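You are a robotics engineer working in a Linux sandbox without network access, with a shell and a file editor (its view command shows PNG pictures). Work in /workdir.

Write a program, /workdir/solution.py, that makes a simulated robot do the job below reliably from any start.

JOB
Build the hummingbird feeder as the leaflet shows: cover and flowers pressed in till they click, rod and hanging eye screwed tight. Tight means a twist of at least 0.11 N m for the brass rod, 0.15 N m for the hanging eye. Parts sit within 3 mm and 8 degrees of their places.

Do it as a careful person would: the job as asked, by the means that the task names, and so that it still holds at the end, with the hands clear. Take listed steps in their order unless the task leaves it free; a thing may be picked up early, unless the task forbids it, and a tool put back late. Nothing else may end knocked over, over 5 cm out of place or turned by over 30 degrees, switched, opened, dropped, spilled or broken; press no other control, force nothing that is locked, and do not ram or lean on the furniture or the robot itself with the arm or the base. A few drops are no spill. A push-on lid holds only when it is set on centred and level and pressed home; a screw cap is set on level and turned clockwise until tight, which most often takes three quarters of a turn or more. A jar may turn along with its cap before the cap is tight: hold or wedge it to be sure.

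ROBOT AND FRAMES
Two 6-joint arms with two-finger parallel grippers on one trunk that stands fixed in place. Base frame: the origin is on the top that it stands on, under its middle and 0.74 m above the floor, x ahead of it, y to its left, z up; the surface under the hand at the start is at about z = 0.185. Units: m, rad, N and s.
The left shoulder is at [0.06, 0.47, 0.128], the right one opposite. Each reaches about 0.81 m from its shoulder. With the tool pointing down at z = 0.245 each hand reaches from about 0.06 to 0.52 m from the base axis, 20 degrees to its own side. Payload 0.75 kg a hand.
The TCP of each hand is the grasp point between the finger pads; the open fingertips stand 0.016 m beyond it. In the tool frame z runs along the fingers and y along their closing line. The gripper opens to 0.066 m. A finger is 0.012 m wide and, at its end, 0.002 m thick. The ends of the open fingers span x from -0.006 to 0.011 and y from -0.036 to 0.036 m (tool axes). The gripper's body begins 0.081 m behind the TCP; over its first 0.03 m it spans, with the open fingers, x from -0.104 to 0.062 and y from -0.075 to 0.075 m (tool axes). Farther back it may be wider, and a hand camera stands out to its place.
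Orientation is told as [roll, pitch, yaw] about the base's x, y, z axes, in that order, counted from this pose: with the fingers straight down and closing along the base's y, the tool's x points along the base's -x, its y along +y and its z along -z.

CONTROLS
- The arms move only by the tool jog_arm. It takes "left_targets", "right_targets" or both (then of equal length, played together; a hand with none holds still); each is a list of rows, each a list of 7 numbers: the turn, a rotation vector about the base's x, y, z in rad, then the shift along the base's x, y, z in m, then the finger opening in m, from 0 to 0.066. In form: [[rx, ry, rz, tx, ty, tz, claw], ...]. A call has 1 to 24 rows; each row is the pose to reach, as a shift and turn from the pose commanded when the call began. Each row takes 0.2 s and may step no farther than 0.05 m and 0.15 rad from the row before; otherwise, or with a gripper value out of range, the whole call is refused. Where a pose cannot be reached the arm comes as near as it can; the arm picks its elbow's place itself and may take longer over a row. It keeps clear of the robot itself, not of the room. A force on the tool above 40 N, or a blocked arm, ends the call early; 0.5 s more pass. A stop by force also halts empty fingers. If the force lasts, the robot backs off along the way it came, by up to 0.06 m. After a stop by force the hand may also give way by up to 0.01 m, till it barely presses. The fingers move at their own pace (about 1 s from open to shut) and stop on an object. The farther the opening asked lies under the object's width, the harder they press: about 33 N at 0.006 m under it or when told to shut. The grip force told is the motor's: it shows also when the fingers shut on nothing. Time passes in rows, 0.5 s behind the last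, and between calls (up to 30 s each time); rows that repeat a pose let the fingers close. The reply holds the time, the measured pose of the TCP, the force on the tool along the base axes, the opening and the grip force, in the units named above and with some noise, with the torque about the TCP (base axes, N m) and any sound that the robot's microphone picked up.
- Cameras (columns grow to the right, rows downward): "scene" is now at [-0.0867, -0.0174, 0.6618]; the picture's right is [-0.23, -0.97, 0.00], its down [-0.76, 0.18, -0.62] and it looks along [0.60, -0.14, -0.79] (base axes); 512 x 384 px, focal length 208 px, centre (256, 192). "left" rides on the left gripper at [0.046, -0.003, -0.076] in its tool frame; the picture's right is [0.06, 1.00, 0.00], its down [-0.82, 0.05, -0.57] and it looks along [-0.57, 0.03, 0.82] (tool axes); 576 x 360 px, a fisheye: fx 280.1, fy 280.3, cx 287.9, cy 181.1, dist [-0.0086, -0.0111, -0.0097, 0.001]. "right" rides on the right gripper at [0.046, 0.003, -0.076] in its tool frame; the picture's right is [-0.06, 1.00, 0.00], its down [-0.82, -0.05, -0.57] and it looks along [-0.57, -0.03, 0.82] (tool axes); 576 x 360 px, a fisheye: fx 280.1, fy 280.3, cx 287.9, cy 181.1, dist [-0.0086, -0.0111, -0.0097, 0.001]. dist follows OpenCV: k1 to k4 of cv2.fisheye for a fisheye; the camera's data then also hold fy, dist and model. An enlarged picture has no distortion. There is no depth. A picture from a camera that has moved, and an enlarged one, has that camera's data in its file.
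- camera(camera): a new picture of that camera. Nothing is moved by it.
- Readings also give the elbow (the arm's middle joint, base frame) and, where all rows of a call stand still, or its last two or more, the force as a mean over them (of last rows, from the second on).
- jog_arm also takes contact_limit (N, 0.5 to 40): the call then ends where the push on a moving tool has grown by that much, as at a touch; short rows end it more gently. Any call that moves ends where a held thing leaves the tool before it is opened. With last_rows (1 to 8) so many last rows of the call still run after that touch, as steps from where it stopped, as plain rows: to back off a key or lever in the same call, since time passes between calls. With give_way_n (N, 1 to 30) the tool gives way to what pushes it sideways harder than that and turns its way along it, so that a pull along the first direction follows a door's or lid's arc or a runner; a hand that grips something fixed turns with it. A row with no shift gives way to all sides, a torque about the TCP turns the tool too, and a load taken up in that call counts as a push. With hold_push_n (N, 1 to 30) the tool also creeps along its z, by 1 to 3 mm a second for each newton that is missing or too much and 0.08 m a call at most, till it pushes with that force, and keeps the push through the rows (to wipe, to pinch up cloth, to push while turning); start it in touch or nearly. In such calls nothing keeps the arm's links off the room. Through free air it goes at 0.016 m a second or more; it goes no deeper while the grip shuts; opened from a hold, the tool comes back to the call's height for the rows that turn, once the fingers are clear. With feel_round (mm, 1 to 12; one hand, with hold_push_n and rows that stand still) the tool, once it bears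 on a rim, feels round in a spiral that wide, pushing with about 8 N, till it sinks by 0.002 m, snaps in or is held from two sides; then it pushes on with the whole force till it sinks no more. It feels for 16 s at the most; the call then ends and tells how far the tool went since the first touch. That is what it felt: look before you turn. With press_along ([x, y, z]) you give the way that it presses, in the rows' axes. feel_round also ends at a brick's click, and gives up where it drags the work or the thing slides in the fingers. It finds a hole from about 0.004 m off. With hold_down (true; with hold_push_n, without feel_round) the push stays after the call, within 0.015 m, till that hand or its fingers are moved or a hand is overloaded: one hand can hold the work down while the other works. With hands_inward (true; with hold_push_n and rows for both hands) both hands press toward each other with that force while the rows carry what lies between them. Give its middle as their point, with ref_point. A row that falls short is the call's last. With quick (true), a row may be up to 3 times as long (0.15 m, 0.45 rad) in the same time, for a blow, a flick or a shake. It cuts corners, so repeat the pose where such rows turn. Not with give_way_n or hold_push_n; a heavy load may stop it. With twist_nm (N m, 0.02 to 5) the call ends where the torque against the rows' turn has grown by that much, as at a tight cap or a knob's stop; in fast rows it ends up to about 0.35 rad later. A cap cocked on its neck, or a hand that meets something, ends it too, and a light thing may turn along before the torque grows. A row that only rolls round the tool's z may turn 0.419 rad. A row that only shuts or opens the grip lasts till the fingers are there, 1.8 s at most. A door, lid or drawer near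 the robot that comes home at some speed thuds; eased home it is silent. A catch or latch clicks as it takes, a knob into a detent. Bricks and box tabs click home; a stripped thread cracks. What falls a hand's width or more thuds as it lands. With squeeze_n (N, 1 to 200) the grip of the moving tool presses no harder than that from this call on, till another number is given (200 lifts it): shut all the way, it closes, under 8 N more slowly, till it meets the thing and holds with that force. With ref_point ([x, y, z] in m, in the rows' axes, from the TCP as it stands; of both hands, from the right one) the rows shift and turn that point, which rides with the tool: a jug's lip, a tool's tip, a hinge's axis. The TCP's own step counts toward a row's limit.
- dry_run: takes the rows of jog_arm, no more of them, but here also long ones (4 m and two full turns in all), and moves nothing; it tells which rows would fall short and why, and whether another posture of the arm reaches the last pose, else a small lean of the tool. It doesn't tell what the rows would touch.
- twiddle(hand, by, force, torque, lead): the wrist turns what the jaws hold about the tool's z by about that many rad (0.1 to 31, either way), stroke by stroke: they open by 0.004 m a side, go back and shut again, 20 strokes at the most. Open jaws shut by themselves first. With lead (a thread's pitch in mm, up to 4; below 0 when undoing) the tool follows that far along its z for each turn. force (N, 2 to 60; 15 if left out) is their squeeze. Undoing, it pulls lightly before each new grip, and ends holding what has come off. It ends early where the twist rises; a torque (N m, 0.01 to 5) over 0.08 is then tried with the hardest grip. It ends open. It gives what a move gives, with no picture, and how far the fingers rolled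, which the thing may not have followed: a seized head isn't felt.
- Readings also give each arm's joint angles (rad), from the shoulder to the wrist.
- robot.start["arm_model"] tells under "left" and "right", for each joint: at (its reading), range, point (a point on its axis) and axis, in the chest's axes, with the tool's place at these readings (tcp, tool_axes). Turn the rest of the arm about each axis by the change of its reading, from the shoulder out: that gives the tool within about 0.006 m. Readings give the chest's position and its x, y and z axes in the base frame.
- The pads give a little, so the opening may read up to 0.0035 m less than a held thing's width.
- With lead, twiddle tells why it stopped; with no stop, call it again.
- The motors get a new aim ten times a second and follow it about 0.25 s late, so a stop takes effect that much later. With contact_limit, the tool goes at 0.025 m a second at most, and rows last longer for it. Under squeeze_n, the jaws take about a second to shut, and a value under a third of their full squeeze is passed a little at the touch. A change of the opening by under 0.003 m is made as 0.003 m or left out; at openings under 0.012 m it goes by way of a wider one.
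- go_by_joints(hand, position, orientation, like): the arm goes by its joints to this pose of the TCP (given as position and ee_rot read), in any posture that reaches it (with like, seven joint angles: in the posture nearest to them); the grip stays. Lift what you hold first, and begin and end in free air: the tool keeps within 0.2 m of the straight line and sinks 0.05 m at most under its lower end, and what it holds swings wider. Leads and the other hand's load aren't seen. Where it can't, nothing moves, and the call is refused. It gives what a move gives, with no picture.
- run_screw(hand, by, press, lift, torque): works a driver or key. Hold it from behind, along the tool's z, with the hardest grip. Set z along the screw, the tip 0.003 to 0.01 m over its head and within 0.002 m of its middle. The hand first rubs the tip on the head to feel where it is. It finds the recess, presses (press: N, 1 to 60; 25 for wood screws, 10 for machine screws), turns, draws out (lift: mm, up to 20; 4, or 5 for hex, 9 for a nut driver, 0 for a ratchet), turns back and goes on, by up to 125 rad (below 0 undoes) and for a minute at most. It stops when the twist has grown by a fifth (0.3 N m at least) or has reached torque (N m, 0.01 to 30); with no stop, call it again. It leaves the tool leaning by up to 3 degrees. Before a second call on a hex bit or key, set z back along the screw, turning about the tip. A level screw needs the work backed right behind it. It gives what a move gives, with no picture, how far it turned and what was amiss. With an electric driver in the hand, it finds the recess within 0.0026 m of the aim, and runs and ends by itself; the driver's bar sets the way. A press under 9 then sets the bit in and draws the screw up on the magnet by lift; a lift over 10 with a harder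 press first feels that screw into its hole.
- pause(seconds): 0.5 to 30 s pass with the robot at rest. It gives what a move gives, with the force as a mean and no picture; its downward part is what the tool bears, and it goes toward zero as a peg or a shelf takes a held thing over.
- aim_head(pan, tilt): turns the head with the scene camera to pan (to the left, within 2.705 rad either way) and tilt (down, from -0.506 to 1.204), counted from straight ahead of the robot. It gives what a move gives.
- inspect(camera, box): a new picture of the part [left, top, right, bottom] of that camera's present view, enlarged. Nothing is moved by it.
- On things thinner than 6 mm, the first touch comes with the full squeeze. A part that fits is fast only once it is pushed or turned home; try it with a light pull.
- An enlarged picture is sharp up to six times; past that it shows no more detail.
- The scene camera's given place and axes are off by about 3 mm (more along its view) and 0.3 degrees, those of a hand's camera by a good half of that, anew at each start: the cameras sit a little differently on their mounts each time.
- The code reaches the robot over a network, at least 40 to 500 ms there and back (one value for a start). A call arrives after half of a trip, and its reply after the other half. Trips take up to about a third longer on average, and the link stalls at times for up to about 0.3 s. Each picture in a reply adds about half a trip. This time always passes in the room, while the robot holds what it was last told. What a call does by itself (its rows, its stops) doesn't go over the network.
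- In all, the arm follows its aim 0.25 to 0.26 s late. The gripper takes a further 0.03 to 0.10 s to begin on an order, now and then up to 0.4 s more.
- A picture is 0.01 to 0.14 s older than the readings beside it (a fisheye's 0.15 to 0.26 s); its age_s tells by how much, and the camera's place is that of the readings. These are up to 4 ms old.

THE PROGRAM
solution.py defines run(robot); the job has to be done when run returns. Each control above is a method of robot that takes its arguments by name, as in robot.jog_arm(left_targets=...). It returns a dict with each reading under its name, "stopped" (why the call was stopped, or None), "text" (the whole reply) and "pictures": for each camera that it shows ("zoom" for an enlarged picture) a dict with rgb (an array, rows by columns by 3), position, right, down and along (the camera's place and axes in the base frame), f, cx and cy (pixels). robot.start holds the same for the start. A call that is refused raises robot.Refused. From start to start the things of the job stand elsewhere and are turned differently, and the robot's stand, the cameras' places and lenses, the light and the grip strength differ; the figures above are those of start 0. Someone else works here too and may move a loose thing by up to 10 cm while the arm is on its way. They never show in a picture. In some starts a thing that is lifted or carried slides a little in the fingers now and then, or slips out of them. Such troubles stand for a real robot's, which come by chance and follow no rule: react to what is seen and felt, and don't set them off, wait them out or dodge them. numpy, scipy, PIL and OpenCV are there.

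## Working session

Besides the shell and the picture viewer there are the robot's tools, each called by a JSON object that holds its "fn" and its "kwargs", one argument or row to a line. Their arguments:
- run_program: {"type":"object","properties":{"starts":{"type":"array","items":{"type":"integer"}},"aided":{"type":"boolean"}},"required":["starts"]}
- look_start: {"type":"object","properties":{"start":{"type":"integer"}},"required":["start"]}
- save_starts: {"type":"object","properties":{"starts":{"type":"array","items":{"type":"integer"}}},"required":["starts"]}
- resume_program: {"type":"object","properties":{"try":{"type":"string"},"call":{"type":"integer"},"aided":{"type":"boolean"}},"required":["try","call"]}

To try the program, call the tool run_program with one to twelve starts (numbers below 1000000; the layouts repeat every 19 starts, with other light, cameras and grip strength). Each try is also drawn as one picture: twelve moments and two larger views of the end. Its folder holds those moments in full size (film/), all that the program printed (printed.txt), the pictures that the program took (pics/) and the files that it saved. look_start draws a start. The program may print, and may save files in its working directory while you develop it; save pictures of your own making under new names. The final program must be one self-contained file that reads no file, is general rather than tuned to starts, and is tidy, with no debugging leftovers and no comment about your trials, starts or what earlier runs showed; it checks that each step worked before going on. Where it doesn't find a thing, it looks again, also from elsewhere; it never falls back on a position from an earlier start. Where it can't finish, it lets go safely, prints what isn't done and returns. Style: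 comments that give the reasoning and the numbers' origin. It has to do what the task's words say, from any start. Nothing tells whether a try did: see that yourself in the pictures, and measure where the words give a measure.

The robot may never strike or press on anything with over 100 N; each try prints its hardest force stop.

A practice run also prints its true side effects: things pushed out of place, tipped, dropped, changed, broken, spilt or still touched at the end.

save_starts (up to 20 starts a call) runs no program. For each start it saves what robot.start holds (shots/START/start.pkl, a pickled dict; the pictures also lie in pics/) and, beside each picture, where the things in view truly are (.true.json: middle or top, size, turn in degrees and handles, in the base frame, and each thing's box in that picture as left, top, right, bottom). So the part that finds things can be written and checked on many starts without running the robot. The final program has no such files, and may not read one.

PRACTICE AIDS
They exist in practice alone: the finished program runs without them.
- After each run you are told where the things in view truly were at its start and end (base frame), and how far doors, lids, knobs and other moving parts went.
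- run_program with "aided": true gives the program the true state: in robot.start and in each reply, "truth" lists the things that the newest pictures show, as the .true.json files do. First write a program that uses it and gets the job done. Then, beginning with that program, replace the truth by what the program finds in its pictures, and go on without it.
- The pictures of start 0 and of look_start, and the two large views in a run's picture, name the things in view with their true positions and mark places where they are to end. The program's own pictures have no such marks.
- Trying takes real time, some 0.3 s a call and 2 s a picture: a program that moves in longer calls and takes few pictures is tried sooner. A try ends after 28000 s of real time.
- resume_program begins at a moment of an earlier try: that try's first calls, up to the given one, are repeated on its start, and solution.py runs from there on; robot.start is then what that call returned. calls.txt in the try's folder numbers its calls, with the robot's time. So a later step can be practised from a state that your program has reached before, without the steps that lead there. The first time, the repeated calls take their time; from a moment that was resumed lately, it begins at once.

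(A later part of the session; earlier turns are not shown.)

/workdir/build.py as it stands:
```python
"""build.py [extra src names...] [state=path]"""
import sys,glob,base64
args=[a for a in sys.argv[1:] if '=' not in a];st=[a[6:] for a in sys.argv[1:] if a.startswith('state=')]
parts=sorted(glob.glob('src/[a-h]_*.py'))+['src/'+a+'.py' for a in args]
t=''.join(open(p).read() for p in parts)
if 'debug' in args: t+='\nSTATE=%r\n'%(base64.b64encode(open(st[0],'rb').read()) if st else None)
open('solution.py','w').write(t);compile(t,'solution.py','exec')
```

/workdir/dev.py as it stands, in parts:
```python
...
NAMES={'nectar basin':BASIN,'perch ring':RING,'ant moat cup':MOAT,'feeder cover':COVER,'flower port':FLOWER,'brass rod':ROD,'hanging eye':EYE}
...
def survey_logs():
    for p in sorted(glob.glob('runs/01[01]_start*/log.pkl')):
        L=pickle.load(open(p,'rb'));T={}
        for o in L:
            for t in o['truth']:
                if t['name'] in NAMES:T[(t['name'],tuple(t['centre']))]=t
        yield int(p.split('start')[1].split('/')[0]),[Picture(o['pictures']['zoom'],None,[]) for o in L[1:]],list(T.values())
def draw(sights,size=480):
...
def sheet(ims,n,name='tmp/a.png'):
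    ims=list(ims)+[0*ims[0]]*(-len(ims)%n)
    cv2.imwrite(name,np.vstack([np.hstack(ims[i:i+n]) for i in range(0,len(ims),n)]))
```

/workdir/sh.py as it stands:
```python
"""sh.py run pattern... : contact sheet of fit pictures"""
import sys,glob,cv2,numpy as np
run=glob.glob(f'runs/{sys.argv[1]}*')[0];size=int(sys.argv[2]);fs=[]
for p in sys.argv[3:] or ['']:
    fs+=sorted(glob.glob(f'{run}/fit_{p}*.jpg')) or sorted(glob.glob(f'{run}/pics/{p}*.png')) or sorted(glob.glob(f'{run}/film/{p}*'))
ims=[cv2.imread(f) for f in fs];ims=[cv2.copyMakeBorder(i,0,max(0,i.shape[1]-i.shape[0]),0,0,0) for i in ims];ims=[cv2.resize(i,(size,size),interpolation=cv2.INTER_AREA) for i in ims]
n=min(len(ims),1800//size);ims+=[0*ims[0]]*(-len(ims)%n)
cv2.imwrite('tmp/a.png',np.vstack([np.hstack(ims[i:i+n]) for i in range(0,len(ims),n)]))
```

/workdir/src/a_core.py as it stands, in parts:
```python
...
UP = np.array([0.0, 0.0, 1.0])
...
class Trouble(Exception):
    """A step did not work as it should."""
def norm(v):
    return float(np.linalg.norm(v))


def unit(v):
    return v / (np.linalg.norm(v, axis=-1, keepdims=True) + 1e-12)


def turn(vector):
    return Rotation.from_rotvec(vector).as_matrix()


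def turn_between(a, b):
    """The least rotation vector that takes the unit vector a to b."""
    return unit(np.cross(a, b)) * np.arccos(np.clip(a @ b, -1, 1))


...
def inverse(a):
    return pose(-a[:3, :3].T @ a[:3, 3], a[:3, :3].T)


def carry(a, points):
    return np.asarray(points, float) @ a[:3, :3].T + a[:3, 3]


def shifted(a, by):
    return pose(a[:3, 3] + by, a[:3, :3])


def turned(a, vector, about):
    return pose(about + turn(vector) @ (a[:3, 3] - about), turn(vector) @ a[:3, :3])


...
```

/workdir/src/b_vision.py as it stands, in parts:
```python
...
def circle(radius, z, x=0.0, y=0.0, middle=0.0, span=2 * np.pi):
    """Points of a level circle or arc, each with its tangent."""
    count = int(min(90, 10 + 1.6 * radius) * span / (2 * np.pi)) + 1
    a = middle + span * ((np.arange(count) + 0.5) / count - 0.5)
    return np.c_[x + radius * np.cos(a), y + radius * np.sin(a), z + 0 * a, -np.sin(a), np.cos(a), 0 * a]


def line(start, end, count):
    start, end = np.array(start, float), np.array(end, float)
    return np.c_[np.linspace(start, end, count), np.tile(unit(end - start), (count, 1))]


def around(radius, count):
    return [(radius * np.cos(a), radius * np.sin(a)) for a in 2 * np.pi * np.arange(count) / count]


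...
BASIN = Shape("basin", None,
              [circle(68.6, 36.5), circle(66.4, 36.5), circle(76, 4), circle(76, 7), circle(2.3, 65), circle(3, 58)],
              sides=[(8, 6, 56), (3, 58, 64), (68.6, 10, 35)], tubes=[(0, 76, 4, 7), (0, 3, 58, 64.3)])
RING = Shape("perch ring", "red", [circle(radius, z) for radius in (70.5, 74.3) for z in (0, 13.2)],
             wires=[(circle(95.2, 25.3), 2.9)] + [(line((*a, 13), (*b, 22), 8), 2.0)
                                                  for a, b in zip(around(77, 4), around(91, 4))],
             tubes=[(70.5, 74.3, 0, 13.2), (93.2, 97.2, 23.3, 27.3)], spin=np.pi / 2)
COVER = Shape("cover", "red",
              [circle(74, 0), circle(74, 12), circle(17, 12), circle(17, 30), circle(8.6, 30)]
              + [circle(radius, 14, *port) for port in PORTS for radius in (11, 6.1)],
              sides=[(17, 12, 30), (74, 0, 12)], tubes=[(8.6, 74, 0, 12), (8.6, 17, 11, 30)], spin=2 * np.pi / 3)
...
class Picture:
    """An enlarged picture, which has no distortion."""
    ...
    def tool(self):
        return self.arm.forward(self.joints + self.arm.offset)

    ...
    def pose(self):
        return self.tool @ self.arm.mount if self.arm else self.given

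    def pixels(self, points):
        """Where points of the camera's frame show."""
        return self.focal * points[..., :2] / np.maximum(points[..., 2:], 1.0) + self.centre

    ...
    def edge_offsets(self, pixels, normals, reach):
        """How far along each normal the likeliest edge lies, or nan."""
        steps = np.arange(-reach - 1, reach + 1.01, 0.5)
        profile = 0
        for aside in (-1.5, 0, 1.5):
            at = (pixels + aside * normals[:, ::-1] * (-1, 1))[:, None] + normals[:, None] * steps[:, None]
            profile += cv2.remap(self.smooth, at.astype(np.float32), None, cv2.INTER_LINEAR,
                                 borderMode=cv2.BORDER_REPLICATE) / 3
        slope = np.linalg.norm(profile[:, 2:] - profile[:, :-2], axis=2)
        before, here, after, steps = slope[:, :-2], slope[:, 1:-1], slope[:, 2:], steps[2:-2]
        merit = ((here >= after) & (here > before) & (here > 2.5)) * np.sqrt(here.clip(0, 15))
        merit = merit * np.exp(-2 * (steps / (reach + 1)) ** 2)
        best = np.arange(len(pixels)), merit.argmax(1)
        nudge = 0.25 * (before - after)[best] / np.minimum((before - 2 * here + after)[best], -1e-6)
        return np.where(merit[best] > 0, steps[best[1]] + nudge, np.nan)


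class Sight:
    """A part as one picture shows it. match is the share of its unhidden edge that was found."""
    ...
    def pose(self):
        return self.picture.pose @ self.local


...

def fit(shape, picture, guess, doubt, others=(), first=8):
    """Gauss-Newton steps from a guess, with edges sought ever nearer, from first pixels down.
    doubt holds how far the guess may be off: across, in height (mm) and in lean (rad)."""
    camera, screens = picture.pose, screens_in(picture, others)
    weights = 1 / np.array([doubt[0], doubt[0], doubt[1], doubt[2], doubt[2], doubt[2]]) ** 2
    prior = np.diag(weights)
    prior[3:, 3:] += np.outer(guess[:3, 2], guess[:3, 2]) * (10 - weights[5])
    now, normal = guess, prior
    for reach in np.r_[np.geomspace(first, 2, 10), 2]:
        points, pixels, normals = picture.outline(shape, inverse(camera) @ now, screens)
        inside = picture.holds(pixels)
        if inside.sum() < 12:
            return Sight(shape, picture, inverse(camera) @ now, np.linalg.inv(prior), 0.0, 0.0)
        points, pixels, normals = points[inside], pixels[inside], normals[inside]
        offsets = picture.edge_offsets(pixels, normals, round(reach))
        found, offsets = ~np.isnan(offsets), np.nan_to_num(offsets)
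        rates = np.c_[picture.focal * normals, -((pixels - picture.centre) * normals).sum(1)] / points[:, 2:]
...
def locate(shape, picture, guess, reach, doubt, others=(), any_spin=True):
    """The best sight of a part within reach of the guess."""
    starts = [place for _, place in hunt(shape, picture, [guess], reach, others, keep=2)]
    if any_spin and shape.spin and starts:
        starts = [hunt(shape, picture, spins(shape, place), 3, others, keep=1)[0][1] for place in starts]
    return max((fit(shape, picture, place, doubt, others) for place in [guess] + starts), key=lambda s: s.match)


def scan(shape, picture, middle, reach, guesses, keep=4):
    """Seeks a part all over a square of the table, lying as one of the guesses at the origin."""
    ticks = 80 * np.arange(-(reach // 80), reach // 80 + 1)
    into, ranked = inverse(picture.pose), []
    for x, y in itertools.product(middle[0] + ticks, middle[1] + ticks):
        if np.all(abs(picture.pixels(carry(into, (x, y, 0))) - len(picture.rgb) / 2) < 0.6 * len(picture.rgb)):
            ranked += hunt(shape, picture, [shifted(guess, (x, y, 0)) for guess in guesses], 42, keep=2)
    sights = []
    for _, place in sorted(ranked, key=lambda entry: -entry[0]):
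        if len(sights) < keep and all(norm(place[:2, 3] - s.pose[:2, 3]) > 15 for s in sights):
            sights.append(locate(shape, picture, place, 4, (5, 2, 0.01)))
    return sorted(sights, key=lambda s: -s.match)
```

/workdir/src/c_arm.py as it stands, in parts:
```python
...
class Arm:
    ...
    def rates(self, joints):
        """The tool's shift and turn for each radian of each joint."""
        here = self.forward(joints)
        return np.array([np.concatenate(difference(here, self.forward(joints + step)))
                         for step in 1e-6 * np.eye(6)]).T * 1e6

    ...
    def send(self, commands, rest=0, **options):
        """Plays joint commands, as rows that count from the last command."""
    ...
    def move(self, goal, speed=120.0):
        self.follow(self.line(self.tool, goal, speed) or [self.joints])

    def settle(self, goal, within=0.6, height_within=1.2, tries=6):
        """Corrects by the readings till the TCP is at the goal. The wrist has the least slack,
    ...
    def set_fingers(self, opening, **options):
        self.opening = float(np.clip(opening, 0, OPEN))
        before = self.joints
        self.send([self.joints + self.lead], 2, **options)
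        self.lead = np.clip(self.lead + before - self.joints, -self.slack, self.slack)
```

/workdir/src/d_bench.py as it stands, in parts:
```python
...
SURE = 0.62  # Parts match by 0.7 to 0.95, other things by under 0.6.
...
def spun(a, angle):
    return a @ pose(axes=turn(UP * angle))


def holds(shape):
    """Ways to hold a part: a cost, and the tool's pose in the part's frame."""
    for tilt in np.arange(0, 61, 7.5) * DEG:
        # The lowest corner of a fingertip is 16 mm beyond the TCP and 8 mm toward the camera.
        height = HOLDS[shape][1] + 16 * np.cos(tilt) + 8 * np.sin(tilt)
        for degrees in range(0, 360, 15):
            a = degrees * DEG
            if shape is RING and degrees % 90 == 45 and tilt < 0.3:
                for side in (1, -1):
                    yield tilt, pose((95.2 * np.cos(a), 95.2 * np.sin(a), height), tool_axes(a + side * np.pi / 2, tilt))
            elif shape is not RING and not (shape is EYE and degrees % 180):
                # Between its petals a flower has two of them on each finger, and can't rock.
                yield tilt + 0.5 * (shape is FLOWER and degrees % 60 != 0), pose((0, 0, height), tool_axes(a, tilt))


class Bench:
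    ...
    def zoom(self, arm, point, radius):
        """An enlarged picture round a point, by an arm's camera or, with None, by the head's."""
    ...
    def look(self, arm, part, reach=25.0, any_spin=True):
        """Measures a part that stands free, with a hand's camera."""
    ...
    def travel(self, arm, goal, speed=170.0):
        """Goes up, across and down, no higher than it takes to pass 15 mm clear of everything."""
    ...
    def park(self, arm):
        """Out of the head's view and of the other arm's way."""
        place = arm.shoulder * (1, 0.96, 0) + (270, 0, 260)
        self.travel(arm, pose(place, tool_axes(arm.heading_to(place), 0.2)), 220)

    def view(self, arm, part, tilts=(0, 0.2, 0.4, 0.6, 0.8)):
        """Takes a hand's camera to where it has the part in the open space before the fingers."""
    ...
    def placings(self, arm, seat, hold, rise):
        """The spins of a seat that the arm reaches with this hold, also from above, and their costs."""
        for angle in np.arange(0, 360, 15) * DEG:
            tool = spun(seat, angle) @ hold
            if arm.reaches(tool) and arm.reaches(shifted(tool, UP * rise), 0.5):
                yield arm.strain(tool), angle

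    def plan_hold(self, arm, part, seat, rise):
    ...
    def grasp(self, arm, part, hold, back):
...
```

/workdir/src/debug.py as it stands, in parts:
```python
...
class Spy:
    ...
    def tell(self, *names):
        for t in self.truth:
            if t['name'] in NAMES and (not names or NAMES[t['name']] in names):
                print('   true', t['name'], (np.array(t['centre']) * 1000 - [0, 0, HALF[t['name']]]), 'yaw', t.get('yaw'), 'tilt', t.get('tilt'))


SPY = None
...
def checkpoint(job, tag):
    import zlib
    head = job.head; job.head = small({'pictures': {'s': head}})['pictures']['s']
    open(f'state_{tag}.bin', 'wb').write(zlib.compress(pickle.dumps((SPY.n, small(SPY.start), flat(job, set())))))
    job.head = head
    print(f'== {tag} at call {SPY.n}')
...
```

View /workdir/tmp/a.png

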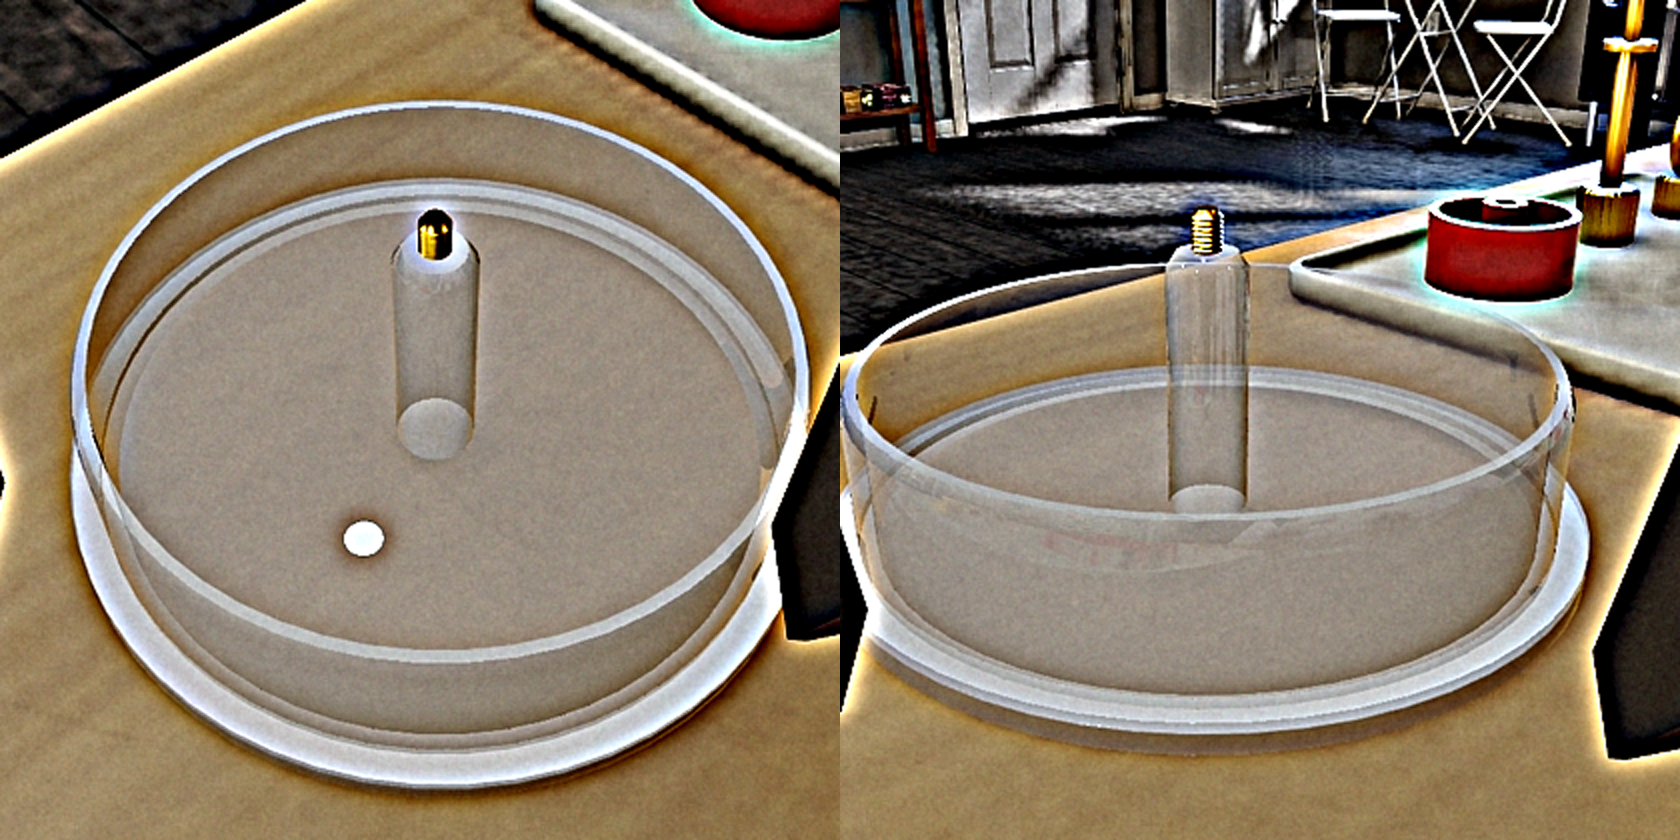

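```bash
cd /workdir && cat >> dev.py <<'E'
def pic_of(d):
    p=object.__new__(Picture);p.rgb=cv2.imdecode(d['jpg'],1);p.arm=None;p.focal=d['focal'];p.centre=d['centre'];p.given=d['camera'];p.fields={}
    p.smooth=cv2.GaussianBlur(p.rgb.astype(np.float32),(0,0),0.8);p.screens=[]
    for f,m in d['screens']:
        b=object.__new__(Block);b.faces=f;p.screens.append((b,m))
    return p
SHAPES={x.name:x for x in NAMES.values()}
def sights(run):
    for f in sorted(glob.glob(f'runs/{run}*/log.pkl')):
        for e in pickle.load(open(f,'rb')):
            if e[1]=='sight': e[3]['run']=f.split('/')[1];yield e[0],SHAPES[e[2]],e[3]
def vote(S,rs,zs):
    V=np.zeros((len(zs),len(rs)));a=np.arange(48)*2*np.pi/48
    for si in S:
        p=si.picture;R,Z,A=np.meshgrid(rs,zs,a);X=np.stack([R*np.cos(A),R*np.sin(A),Z],-1).reshape(-1,3);T=np.stack([-np.sin(A),np.cos(A),0*A],-1).reshape(-1,3)
        u=p.pixels(carry(si.local,X));t=unit(p.pixels(carry(si.local,X+.05*T))-u);n=np.c_[-t[:,1],t[:,0]]
        g=lambda o:cv2.remap(p.smooth,(u+o*n).astype('f').reshape(-1,48*len(rs),2),None,cv2.INTER_LINEAR,borderMode=cv2.BORDER_REPLICATE).reshape(-1,3)
        m=np.linalg.norm(g(.5)-g(-.5),axis=1);V+=(m/(m+6)).reshape(len(zs),len(rs),48).mean(2)
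    return V/len(S)
def peaks(V,rs,zs,n=8):
    V=V.astype('f');k=np.argwhere(V>=cv2.dilate(V,np.ones((5,5))));k=sorted(k,key=lambda i:-V[tuple(i)])[:n]
    return ' '.join('(r%.1f z%.1f %.2f)'%(rs[j],zs[i],V[i,j]) for i,j in k)
E
cat > e5.py <<'E'
from dev import *
V,dims,O=pickle.load(open('tmp/V.pkl','rb'))if 0 else (None,)*3
LOG=pickle.load(open('runs/005_start6/log.pkl','rb'))
Z=[Picture(o['pictures']['zoom'],None,[]) for o in LOG if 'zoom' in o['pictures']]
S=[]
for i in (12,13):
    c=[locate(BASIN,Z[i],pose((532,-8,0),turn([a,b,0])),30,(20,10,.06)) for a in(-.04,0,.04) for b in (-.04,0,.04)]
    print([round(x.match,2) for x in c]);S.append(max(c,key=lambda x:x.match))
for n,sh,d in sights('012'):
    if n==13:
        p=pic_of(d);c=[locate(BASIN,p,turned(d['guess'],np.array([a,b,0]),p.pose[:3,3]),30,(20,10,.06)) for a in(-.06,0,.06) for b in (-.06,0,.06)]
        print([round(x.match,2) for x in c]);S.append(max(c,key=lambda x:x.match))
sheet([draw([x],576) for x in S],3)
for rs,zs in ((np.arange(60,80,.2),np.arange(-3,14,.2)),(np.arange(62,73,.1),np.arange(32,41,.1)),(np.arange(1,10,.1),np.arange(50,67,.2)),(np.arange(5,10,.1),np.arange(-1,8,.2))):
    print(peaks(vote(S,rs,zs),rs,zs))
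S=[Sight(sh,pic_of(d),inverse(d['camera'])@d['pose'],0,0,0) for n,sh,d in sights('012') if n in(16,19)]
rs,zs=np.arange(66,80,.1),np.arange(-3,18,.2);print(peaks(vote(S,rs,zs),rs,zs))
print(next(survey_logs())[1][0].rgb.shape,[(t['name'],t.get('size')) for t in next(survey_logs())[2]])
E
python3 e5.py
```

```text
[np.float64(0.49), np.float64(0.59), np.float64(0.83), np.float64(0.35), np.float64(0.47), np.float64(0.83), np.float64(0.29), np.float64(0.38), np.float64(0.35)]
[np.float64(0.31), np.float64(0.59), np.float64(0.67), np.float64(0.29), np.float64(0.45), np.float64(0.52), np.float64(0.29), np.float64(0.37), np.float64(0.36)]
[np.float64(0.35), np.float64(0.39), np.float64(0.38), np.float64(0.35), np.float64(0.9), np.float64(0.46), np.float64(0.31), np.float64(0.62), np.float64(0.9)]
(r76.0 z6.6 0.69) (r76.0 z4.8 0.66) (r69.8 z4.8 0.62) (r70.0 z6.8 0.60) (r66.4 z4.6 0.55) (r76.0 z0.8 0.47) (r70.8 z9.6 0.46) (r67.8 z9.6 0.44)
(r68.6 z36.6 0.71) (r66.4 z36.5 0.70) (r67.0 z38.2 0.58) (r68.3 z35.3 0.55) (r68.1 z34.8 0.55) (r69.6 z33.7 0.51) (r70.4 z32.7 0.46) (r65.6 z40.2 0.43)
(r2.1 z65.0 0.83) (r3.1 z64.0 0.81) (r3.0 z58.2 0.81) (r1.2 z61.8 0.75) (r1.0 z62.6 0.71) (r1.0 z63.2 0.71) (r3.3 z61.2 0.71) (r1.0 z60.6 0.67)
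(r8.0 z4.6 0.56) (r9.9 z1.2 0.29) (r6.2 z3.2 0.26) (r6.3 z-1.0 0.26) (r5.9 z-0.8 0.26) (r8.1 z-1.0 0.25) (r6.8 z-0.2 0.25) (r5.0 z-0.2 0.24)
(r70.6 z13.2 0.73) (r74.3 z13.2 0.71) (r71.2 z-1.6 0.69) (r73.7 z9.2 0.64) (r69.1 z2.0 0.64) (r71.2 z17.0 0.60) (r67.7 z-0.8 0.59) (r78.6 z3.4 0.54)
(384, 512, 3) [('nectar basin', [0.152, 0.152, 0.065]), ('perch ring', [0.2, 0.2, 0.03]), ('ant moat cup', [0.048, 0.048, 0.026]), ('feeder cover', [0.148, 0.148, 0.03]), ('flower port', [0.029, 0.029, 0.023]), ('brass rod', [0.022, 0.022, 0.103]), ('hanging eye', [0.033, 0.022, 0.047]), ('flower port', [0.029, 0.029, 0.023]), ('flower port', [0.029, 0.029, 0.023])]
```

View /workdir/tmp/a.png

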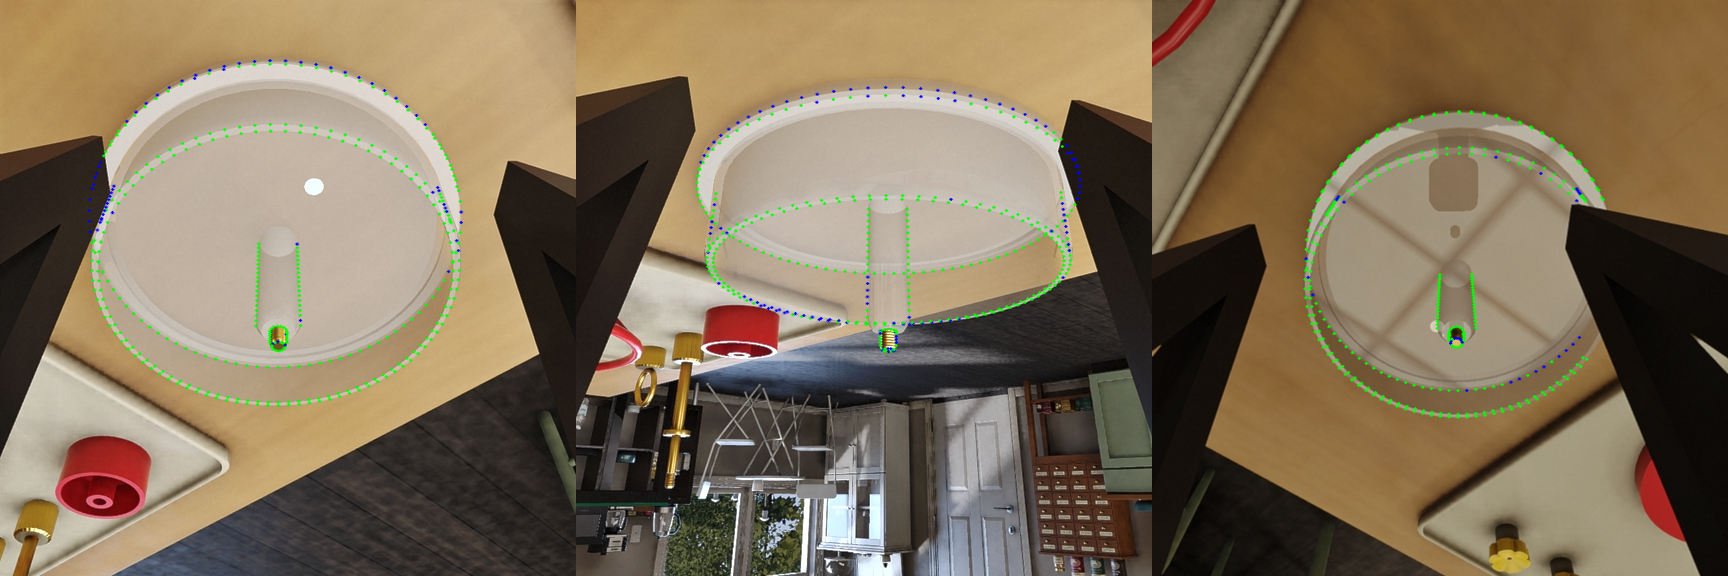

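```bash
cd /workdir && python3 - <<'E'
p='src/b_vision.py';t=open(p).read()
t=t.replace('''        """How far along each normal the likeliest edge lies, or nan."""''','''        """How far along each normal the edge lies, or nan. From afar it isn't clear which edge
        is the right one, so all pull alike."""''')
t=t.replace('''        best = np.arange(len(pixels)), merit.argmax(1)
''','''        if reach > 3:
            return np.where(merit.any(1), merit @ steps / (merit.sum(1) + 1e-9), np.nan)
        best = np.arange(len(pixels)), merit.argmax(1)
''')
t=t.replace('others=(), first=8):','others=(), first=12):').replace('np.r_[np.geomspace(first, 2, 10), 2]','np.r_[np.geomspace(first, 2, 14), 2]')
t=t.replace('''              [circle(68.6, 36.5), circle(66.4, 36.5), circle(76, 4), circle(76, 7), circle(2.3, 65), circle(3, 58)],
              sides=[(8, 6, 56), (3, 58, 64), (68.6, 10, 35)], tubes=[(0, 76, 4, 7), (0, 3, 58, 64.3)])''','''              [circle(68.6, 36.6), circle(66.4, 36.6), circle(76, 4.8), circle(76, 6.7), circle(70, 6.7),
               circle(8, 4.6), circle(2.1, 65), circle(3, 58.2)],
              sides=[(8, 6, 55), (3, 58, 64), (70, 8, 34)], tubes=[(70, 76, 4.8, 6.7), (0, 3, 58, 64.3)])''')
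t=t.replace('''[circle(radius, z) for radius in (70.5, 74.3) for z in (0, 13.2)],
             wires=[(circle(95.2, 25.3), 2.9)] + [(line((*a, 13), (*b, 22), 8), 2.0)
                                                  for a, b in zip(around(77, 4), around(91, 4))],
             tubes=[(70.5, 74.3, 0, 13.2), (93.2, 97.2, 23.3, 27.3)]''','''[circle(radius, z) for radius in (71.2, 75) for z in (0, 13.3)],
             wires=[(circle(96.1, 25.5), 2.95)] + [(line((*a, 11), (*b, 22), 8), 2.5)
                                                  for a, b in zip(around(78, 4), around(92, 4))],
             tubes=[(71.2, 75, 0, 13.3), (94, 98.2, 23.5, 27.5)]''')
t=t.replace("- len(picture.rgb) / 2) < 0.6 * len(picture.rgb)):","/ picture.rgb.shape[1::-1] - 0.5) < 0.6):")
open(p,'w').write(t)
E
sed -i 's/95\.2 \* np/96.1 * np/g' src/d_bench.py; python3 build.py; python3 e5.py | sed 's/np.float64//g' | head -7
```

```text
[(0.87), (0.88), (0.88), (0.75), (0.88), (0.88), (0.35), (0.87), (0.88)]
[(0.64), (0.75), (0.75), (0.6), (0.75), (0.74), (0.35), (0.5), (0.48)]
[(0.54), (0.48), (0.49), (0.51), (0.94), (0.77), (0.26), (0.94), (0.95)]
(r76.0 z6.6 0.70) (r76.0 z4.8 0.66) (r69.8 z4.6 0.63) (r70.0 z6.8 0.61) (r66.4 z4.6 0.55) (r76.0 z0.6 0.47) (r70.6 z9.4 0.45) (r67.8 z9.6 0.44)
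(r68.6 z36.7 0.71) (r66.4 z36.7 0.70) (r67.0 z38.1 0.57) (r68.2 z35.1 0.56) (r69.7 z33.7 0.51) (r70.4 z32.8 0.46) (r65.8 z39.4 0.46) (r64.3 z40.8 0.41)
(r2.2 z65.0 0.83) (r3.1 z64.2 0.82) (r3.0 z58.2 0.82) (r1.2 z61.8 0.75) (r1.0 z63.2 0.72) (r3.3 z61.4 0.70) (r2.9 z60.8 0.69) (r6.0 z57.8 0.67)
(r8.0 z4.6 0.56) (r9.9 z1.2 0.29) (r6.1 z-1.0 0.26) (r6.4 z-1.0 0.26) (r8.0 z-1.0 0.24)
```

```bash
cd /workdir && python3 - <<'E'
p='src/b_vision.py';t=open(p).read()
t=t.replace('others=(), first=12):','others=(), start=None):').replace('np.geomspace(first, 2, 14)','np.geomspace(12, 2, 14)').replace('now, normal = guess, prior','now, normal = guess if start is None else start, prior').replace("with edges sought ever nearer, from first pixels down.","with edges sought ever nearer, from 12 pixels to 2.")
a=t.index('    return max((fit(shape');b=t.index('def scan')
t=t[:a]+'''    best, guess = max(((fit(shape, picture, place, doubt, others), place) for place in [guess] + starts),
                      key=lambda pair: pair[0].match)
    # A fit can catch on a neighbouring edge. Other leans and distances may free it.
    for axis, sign in itertools.product(range(3), (1, -1)):
        if 0.35 < best.match < 0.8 and doubt[2] > 0.012:
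            middle = carry(best.pose, shape.middle)
            start = (turned(best.pose, sign * doubt[2] * np.eye(3)[axis], middle) if axis < 2
                     else shifted(best.pose, sign * doubt[1] * unit(middle - picture.pose[:3, 3])))
            best = max(best, fit(shape, picture, guess, doubt, others, start), key=lambda sight: sight.match)
    return best


'''+t[b:]
open(p,'w').write(t)
E
cat >> src/d_bench.py <<'E'

    def check_grip(self, arm, picture=None, others=()):
        """Measures how the part sits in the fingers now."""
        part = arm.held
        picture = picture or self.zoom(arm, carry(arm.tool @ arm.grip, part.shape.middle), 1.2 * part.shape.size + 8)
        sight = locate(part.shape, picture, picture.tool @ arm.grip, 8, (4, 4, 0.08), others, any_spin=False)
        if sight.match < SURE:
            raise Trouble(f"the {part.shape.name} isn't in the fingers as it was")
        arm.grip, part.pose = arm.mount @ sight.local, sight.pose

    def release(self, arm, wider=14):
        arm.held.pose, arm.held = arm.tool @ arm.grip, None
        arm.set_fingers(arm.width + wider)
E
cat > src/t2.py <<'E'

def rel(B,arm,target,seat,cam):
    part=arm.held;exp=arm.tool@arm.grip
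    pic=B.zoom(cam,(carry(exp,part.shape.middle)+target.middle)/2,110)
    h=locate(part.shape,pic,exp,15,(10,10,.05),any_spin=False)
    t=locate(target.shape,pic,target.pose,15,(10,10,.02),[(part.shape,h.pose)])
    d=h.pose[:3,3]-t.pose[:3,3];print('   rel',d,'lean',np.degrees(turn_between(t.pose[:3,2],h.pose[:3,2])));return h,t
def state(a,tag=''):
    print('  ',tag,'tcp',a.tool[:3,3],'foot',(a.tool@a.grip)[:3,3],'F',a.force,'T',(a.torque*100).round(),'w',round(a.width,1),'t',a.reply['t'])
def test(B):
    R,L=B.right,B.left;basin,ring,cover=B.part(BASIN),B.part(RING),B.part(COVER)
    B.check_grip(R)
    seat=shifted(basin.pose,UP*7);hold=inverse(R.grip)
    c,a=min(B.placings(R,seat,hold,45));seat=spun(seat,a)
    B.travel(R,shifted(seat,UP*42)@hold);R.settle(shifted(seat,UP*42)@hold,1.5,3,2)
    rel(B,R,basin,seat,R)
    h,t=rel(B,R,basin,seat,None);SPY.tell(RING,BASIN)
    exp=R.tool@R.grip
    seat[:3,3]=t.pose[:3,3]+exp[:3,3]-h.pose[:3,3]+UP*7
    R.move(shifted(seat,UP*34)@hold,25);R.settle(shifted(seat,UP*34)@hold);rel(B,R,basin,seat,None);SPY.tell(RING,BASIN)
    for z in (24,12,2):
        R.move(shifted(seat,UP*z)@hold,25);state(R)
    B.release(R);R.move(shifted(R.tool,UP*45),60);B.park(R)
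    B.view(L,cover);B.look(L,cover);B.look(L,cover,5);print(np.degrees(L.offset));SPY.tell()
    checkpoint(B,'ringon')
    seat=shifted(basin.pose,UP*28)
    hold=B.plan_hold(L,cover,seat,45);print(hold.round(2))
    B.grasp(L,cover,hold,35);print('width',L.width)
    L.move(shifted(L.tool,UP*30),60);B.check_grip(L);hold=inverse(L.grip)
    c,a=min(B.placings(L,seat,hold,45));seat=spun(seat,a)
    B.travel(L,shifted(seat,UP*44)@hold);L.settle(shifted(seat,UP*44)@hold,1.5,3,2)
    rel(B,L,basin,seat,L)
    h,t=rel(B,L,basin,seat,None);SPY.tell(COVER,BASIN)
    exp=L.tool@L.grip
    seat[:3,3]=t.pose[:3,3]+exp[:3,3]-h.pose[:3,3]+UP*28
    L.move(shifted(seat,UP*32)@hold,25);L.settle(shifted(seat,UP*32)@hold);rel(B,L,basin,seat,None);SPY.tell(COVER,BASIN)
    for z in (22,12):
        L.move(shifted(seat,UP*z)@hold,25);state(L)
    checkpoint(B,'coverover')
    for f in (5,12,20,28):
        L.send([L.joints+L.lead],10,hold_push_n=f,press_along=[0,0,-1]);state(L,f);B.zoom(None,basin.middle,100);SPY.tell(COVER,BASIN)
E
python3 build.py debug t2 state=runs/012_start0/state_ringheld.bin
```

```text
(no output)
```

{"fn": "resume_program", "kwargs": {
  "try": "runs/012_start0",
  "call": 26,
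  "aided": true
}}

```text
start 0: the program ran to its end; ended at 120 s after 47 calls; force stops 0; side effects: hum cover is still touched; picture: runs/013_start0/film.png
truly, at the start (base frame, m): nectar basin middle [0.46, -0.089, 0.033], turned -67.0 degrees; perch ring middle [0.421, -0.327, 0.02], turned 91.0 degrees; ant moat cup middle [0.585, -0.264, 0.018], turned 91.0 degrees; feeder cover middle [0.431, 0.142, 0.02], turned 90.0 degrees; flower port middle [0.591, 0.084, 0.019], turned 90.0 degrees; flower port middle [0.591, 0.144, 0.019], turned 90.0 degrees; flower port middle [0.624, 0.245, 0.017], turned -80.0 degrees; brass rod middle [0.589, -0.336, 0.057], turned 91.0 degrees; hanging eye middle [0.59, -0.396, 0.029], turned 91.0 degrees; breakfast plate middle [0.255, -0.83, 0.196], turned 180.0 degrees; berry bowl middle [0.295, -1.035, 0.208], turned 180.0 degrees
truly, at the end (base frame, m): nectar basin middle [0.464, -0.102, 0.032], turned -69.0 degrees; perch ring middle [0.464, -0.101, 0.021], turned 120.0 degrees; ant moat cup middle [0.585, -0.264, 0.018], turned 91.0 degrees; feeder cover middle [0.464, -0.102, 0.043], turned 59.0 degrees; flower port middle [0.591, 0.084, 0.019], turned 90.0 degrees; flower port middle [0.591, 0.144, 0.019], turned 90.0 degrees; flower port middle [0.624, 0.245, 0.017], turned -80.0 degrees; brass rod middle [0.589, -0.336, 0.057], turned 91.0 degrees; hanging eye middle [0.59, -0.396, 0.029], turned 91.0 degrees; perch tray middle [0.471, -0.326, 0.007], turned 91.0 degrees; flower tray middle [0.471, 0.143, 0.009], turned 90.0 degrees; feeder leaflet middle [0.18, -0.06, 0.133], turned 90.0 degrees
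  5.5] yaw 91.0 tilt 0
   true hanging eye [ 590. -396.    5.] yaw 91.0 tilt 0
== ringon at call 43
[[-0.7  0.5  0.5  0. ]
 [ 0.4  0.9 -0.3  0. ]
 [-0.6  0.  -0.8 33.6]
 [ 0.   0.   0.   1. ]]
 [45] look cover by left m0.86 s0.73 at [430.8 145.3   6.8] moved [-0.   1.4 -0.7] [ 0.3 -0.2  0.3]
width 32.9
 [55] check_grip cover by left m0.85 s0.49 at [430.7 141.5  37. ] moved [-0.6 -1.2  0.6] [-0.1 -0.2 -0.1]
 [59] rel cover by left m0.80 s0.49 at [459.8 -92.3  72. ] moved [ 0.2 -0.3 -0.2] [-0. -0. -0.]
 [59] rel basin by left m0.00 s0.00 at [460.3 -91.9   4.4] moved [0. 0. 0.] [-0.  0.  0.]
   rel [-0.5 -0.4 67.6] lean [ 0.   0.2 -0. ]
 [60] rel cover by head m0.86 s0.30 at [464.2 -98.8  69. ] moved [ 4.4 -6.6 -3.1] [ 0.  -0.5 -0.3]
 [60] rel basin by head m0.76 s0.39 at [461.7 -93.2   1.1] moved [ 1.4 -1.3 -3.3] [-0.6  0.4  0.5]
   rel [ 2.6 -5.6 67.9] lean [ 0.7 -0.6  0. ]
   true nectar basin [460.  -89.    0.5] yaw -67.0 tilt 0
   true feeder cover [460. -95.  69.] yaw 60.0 tilt 0
 [63] rel cover by head m0.62 s0.31 at [455.9 -91.4  64. ] moved [-1.4 -5.   0.8] [ 0.3 -6.4  1.6]
 [63] rel basin by head m0.74 s0.30 at [453.2 -90.3  12.8] moved [-7.1  1.6  8.4] [ 0.3  0.2 -0. ]
   rel [ 2.7 -1.1 51.2] lean [-0.1 -6.6 -0. ]
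   true nectar basin [460.  -89.    0.5] yaw -67.0 tilt 0
   true feeder cover [457. -89.  60.] yaw 60.0 tilt 0
    tcp [455.9 -84.7  89.4] foot [456.1 -85.4  56.7] F [1.1 0.1 1.5] T [9. 2. 3.] w 32.9 t 105.0
    tcp [456.7 -86.3  85.1] foot [456.9 -87.4  52.5] F [ 2.6 -0.9  6.2] T [35. 23. -7.] w 32.9 t 106.6
== coverover at call 65
   5 tcp [457.4 -87.3  65.2] foot [457.6 -88.5  32.6] F [ 3.5 -3.4  8.7] T [ 48.  20. -11.] w 32.9 t 109.6
   true nectar basin [457.  -90.    0.5] yaw -67.0 tilt 0
   true feeder cover [457. -91.  29.] yaw 60.0 tilt 0
   12 tcp [458.8 -89.2  65. ] foot [459.4 -91.2  32.4] F [  9.4 -10.3  14.2] T [ 47.  29. -10.] w 32.9 t 112.9
   true nectar basin [458.  -92.    0.5] yaw -67.0 tilt 0
   true feeder cover [459. -93.  29.] yaw 60.0 tilt 0
   [70] jog_arm None ['heard: snap']
   20 tcp [460.6 -92.5  63.6] foot [461.8 -95.3  31.1] F [ 5.5 -6.4 21.7] T [46. 19.  3.] w 32.9 t 116.3
   true nectar basin [461.  -96.    0.5] yaw -68.0 tilt 0
   true feeder cover [461. -96.  28.] yaw 60.0 tilt 0
   28 tcp [464.1 -97.7  62.9] foot [ 466.1 -101.8   30.6] F [-2.4  4.2 30.9] T [44.  9.  3.] w 32.8 t 119.6
   true nectar basin [ 464.  -102.    -0.5] yaw -69.0 tilt 0
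   true feeder cover [ 464. -102.   28.] yaw 59.0 tilt 0
```

```bash
cd /workdir && head -32 runs/013_start0/printed.txt | cut -c1-170; python3 sh.py 013 450 030_basin 031_basin 055 059_c 060_c 060_b 063_c 063_b
```

```text
 [27] check_grip perch ring by right m0.87 s0.48 at [ 410.3 -328.5   46.8] moved [-8.5 -0.4 -1.2] [-0.1  0.   1.3]
 [30] rel perch ring by right m0.84 s0.48 at [462.  -92.8  53.9] moved [ 1.   0.6 -0.7] [-0.3 -0.1  2.4]
 [30] rel basin by right m0.89 s0.64 at [455.5 -90.5  -0.2] moved [-4.8  1.4 -4.6] [-0.3 -0.3  0. ]
   rel [ 6.5 -2.2 54.1] lean [-0.7  0.8 -0. ]
 [31] rel perch ring by head m0.86 s0.94 at [469.4 -94.9  57.2] moved [ 7.5 -2.1  2.7] [-0.2 -0.   1.6]
 [31] rel basin by head m0.81 s0.89 at [460.  -91.9   5. ] moved [-0.2  0.   0.6] [0.1 0.3 0. ]
   rel [ 9.3 -3.  52.2] lean [-1.1  0.1  0. ]
   true nectar basin [460.  -89.    0.5] yaw -67.0 tilt 0
   true perch ring [467. -91.  54.] yaw 122.0 tilt 1
 [34] rel perch ring by head m0.69 s0.94 at [463.5 -91.9  38.1] moved [11.2 -1.9 -3.9] [0.  0.9 1.5]
 [34] rel basin by head m0.85 s0.78 at [460.2 -91.9   5. ] moved [-0.1 -0.   0.6] [0.1 0.3 0. ]
   rel [ 3.3 -0.  33.1] lean [-0.2  0.3  0. ]
   true nectar basin [460.  -89.    0.5] yaw -67.0 tilt 0
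   true perch ring [458. -88.  41.] yaw 122.0 tilt 1
    tcp [ 507.1 -169.6   67.1] foot [454.  -89.9  34.5] F [-1.3 -1.3  2.8] T [-36.  24.   9.] w 5.6 t 62.2
    tcp [ 506.  -169.    55.5] foot [452.5 -89.6  22.9] F [6.5 2.3 6. ] T [-27.  31.   1.] w 5.6 t 63.8
    tcp [ 505.  -169.7   44. ] foot [452.1 -89.9  11.3] F [5.1 2.5 6. ] T [-24.  33.   3.] w 5.6 t 65.5
 [42] look cover by left m0.94 s0.92 at [424.3 143.2   5.7] moved [-9.2  3.2 -2.4] [-1.2  2.9  1.3]
 [43] look cover by left m0.94 s0.92 at [430.7 143.9   7.4] moved [-0.1  0.1  0. ] [0.  0.1 0. ]
[-1.1  0.6  0.8  2.9 -1.6 -0.1]
   true nectar basin [460.  -89.    0.5] yaw -67.0 tilt 0
   true perch ring [459. -88.   6.] yaw 122.0 tilt 0
   true ant moat cup [ 585. -264.    5.] yaw 91.0 tilt 0
   true feeder cover [431. 142.   5.] yaw 90.0 tilt 0
   true flower port [591.   84.    7.5] yaw 90.0 tilt 0
   true flower port [591.  144.    7.5] yaw 90.0 tilt 0
   true flower port [624.  245.    5.5] yaw -80.0 tilt 0
   true brass rod [ 589.  -336.     5.5] yaw 91.0 tilt 0
   true hanging eye [ 590. -396.    5.] yaw 91.0 tilt 0
== ringon at call 43
[[-0.7  0.5  0.5  0. ]
 [ 0.4  0.9 -0.3  0. ]
```

View /workdir/tmp/a.png

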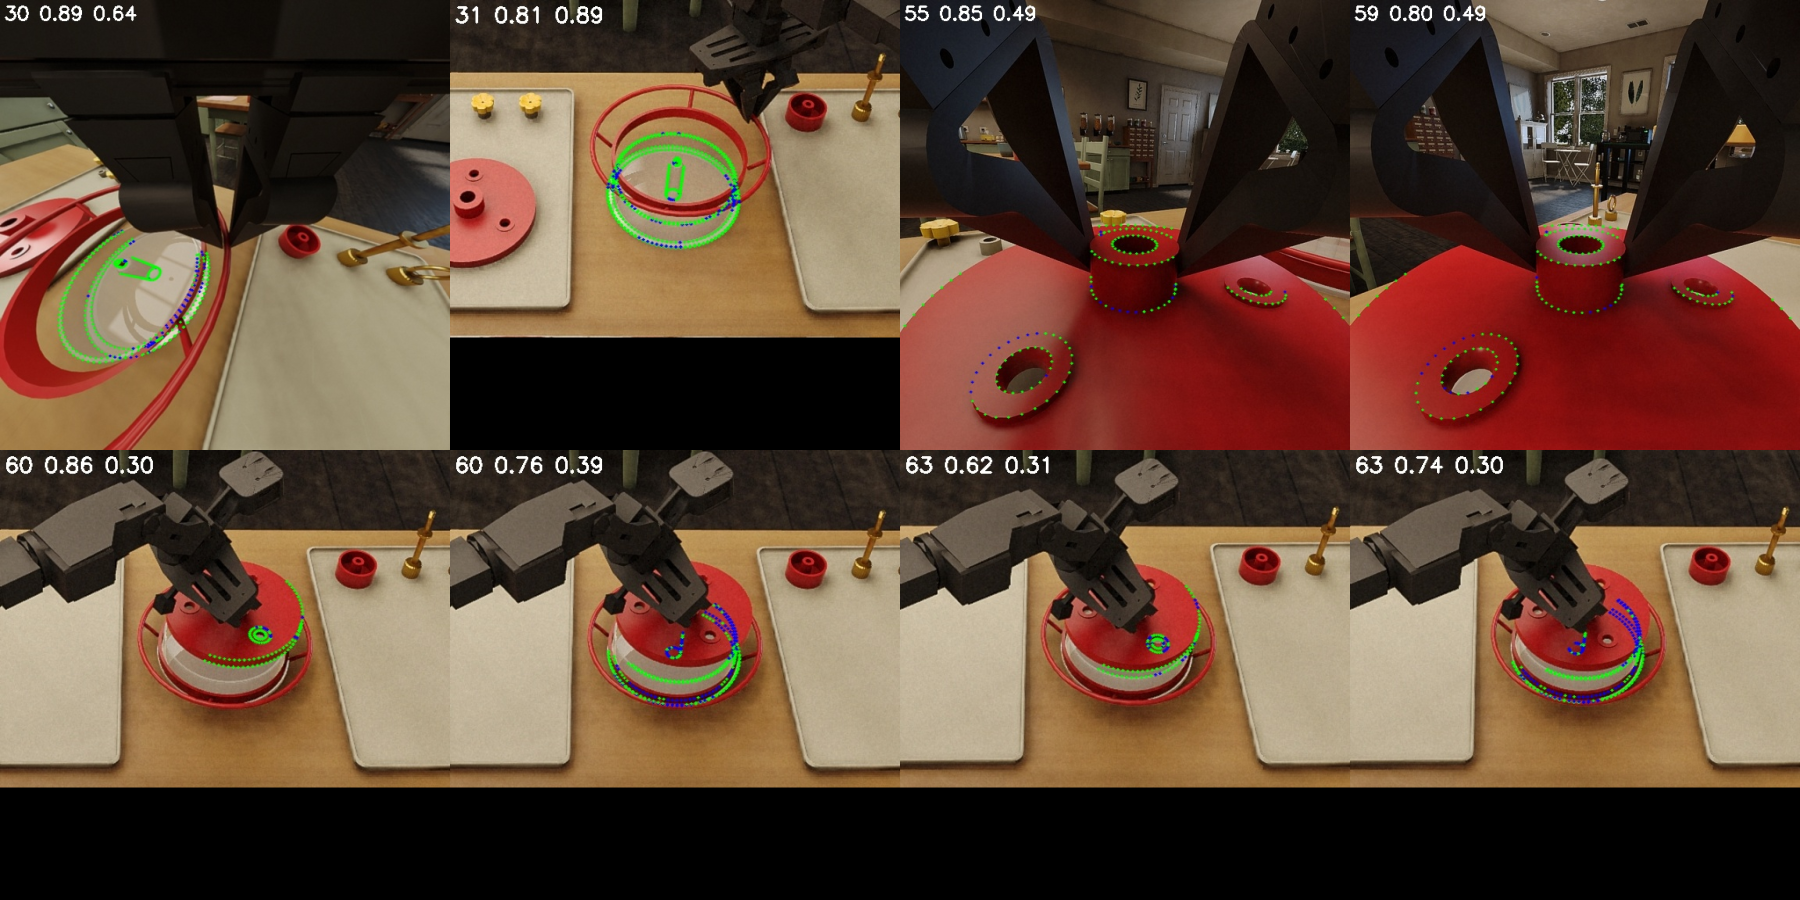

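```bash
cd /workdir
cat > src/t3.py <<'E'

def state(a,tag=''):
    print('  ',tag,'tcp',a.tool[:3,3],'F',a.force,'T',(a.torque*100).round(),'w',round(a.width,1),'t',a.reply['t'])
def test(B):
    R,L=B.right,B.left;basin,ring,cover=B.part(BASIN),B.part(RING),B.part(COVER)
    L.move(shifted(L.tool,-UP*20),25);state(L)
    cmd=L.joints+L.lead;D=[]
    def step(dq):
        nonlocal cmd
        L.lead=cmd-L.joints;cmd=cmd+dq;L.send([cmd],3)
        tau=L.rates(L.joints).T@np.r_[np.array(L.reply['left_mean force'])/1000,L.torque];D.append((cmd-L.joints,tau));state(L)
    J=L.rates(L.joints)[:3]/1000;K=np.array([80,500,450,20,70,20.])
    for F in [(0,0,-5)]*5+[(3,2,0),(-6,-4,0),(3,2,0)]+[(0,0,5)]*5:
        step(J.T@F/K)
    X,Y=np.array(D).transpose(1,0,2)
    for j in range(6): print(j,np.polyfit(X[:,j],Y[:,j],1),np.corrcoef(X[:,j],Y[:,j])[0,1].round(2),X[:,j]*1e3,Y[:,j])
    B.zoom(None,basin.middle,100);SPY.tell(COVER,BASIN)
E
python3 build.py debug t3 state=runs/013_start0/state_coverover.bin
```

```text
(no output)
```

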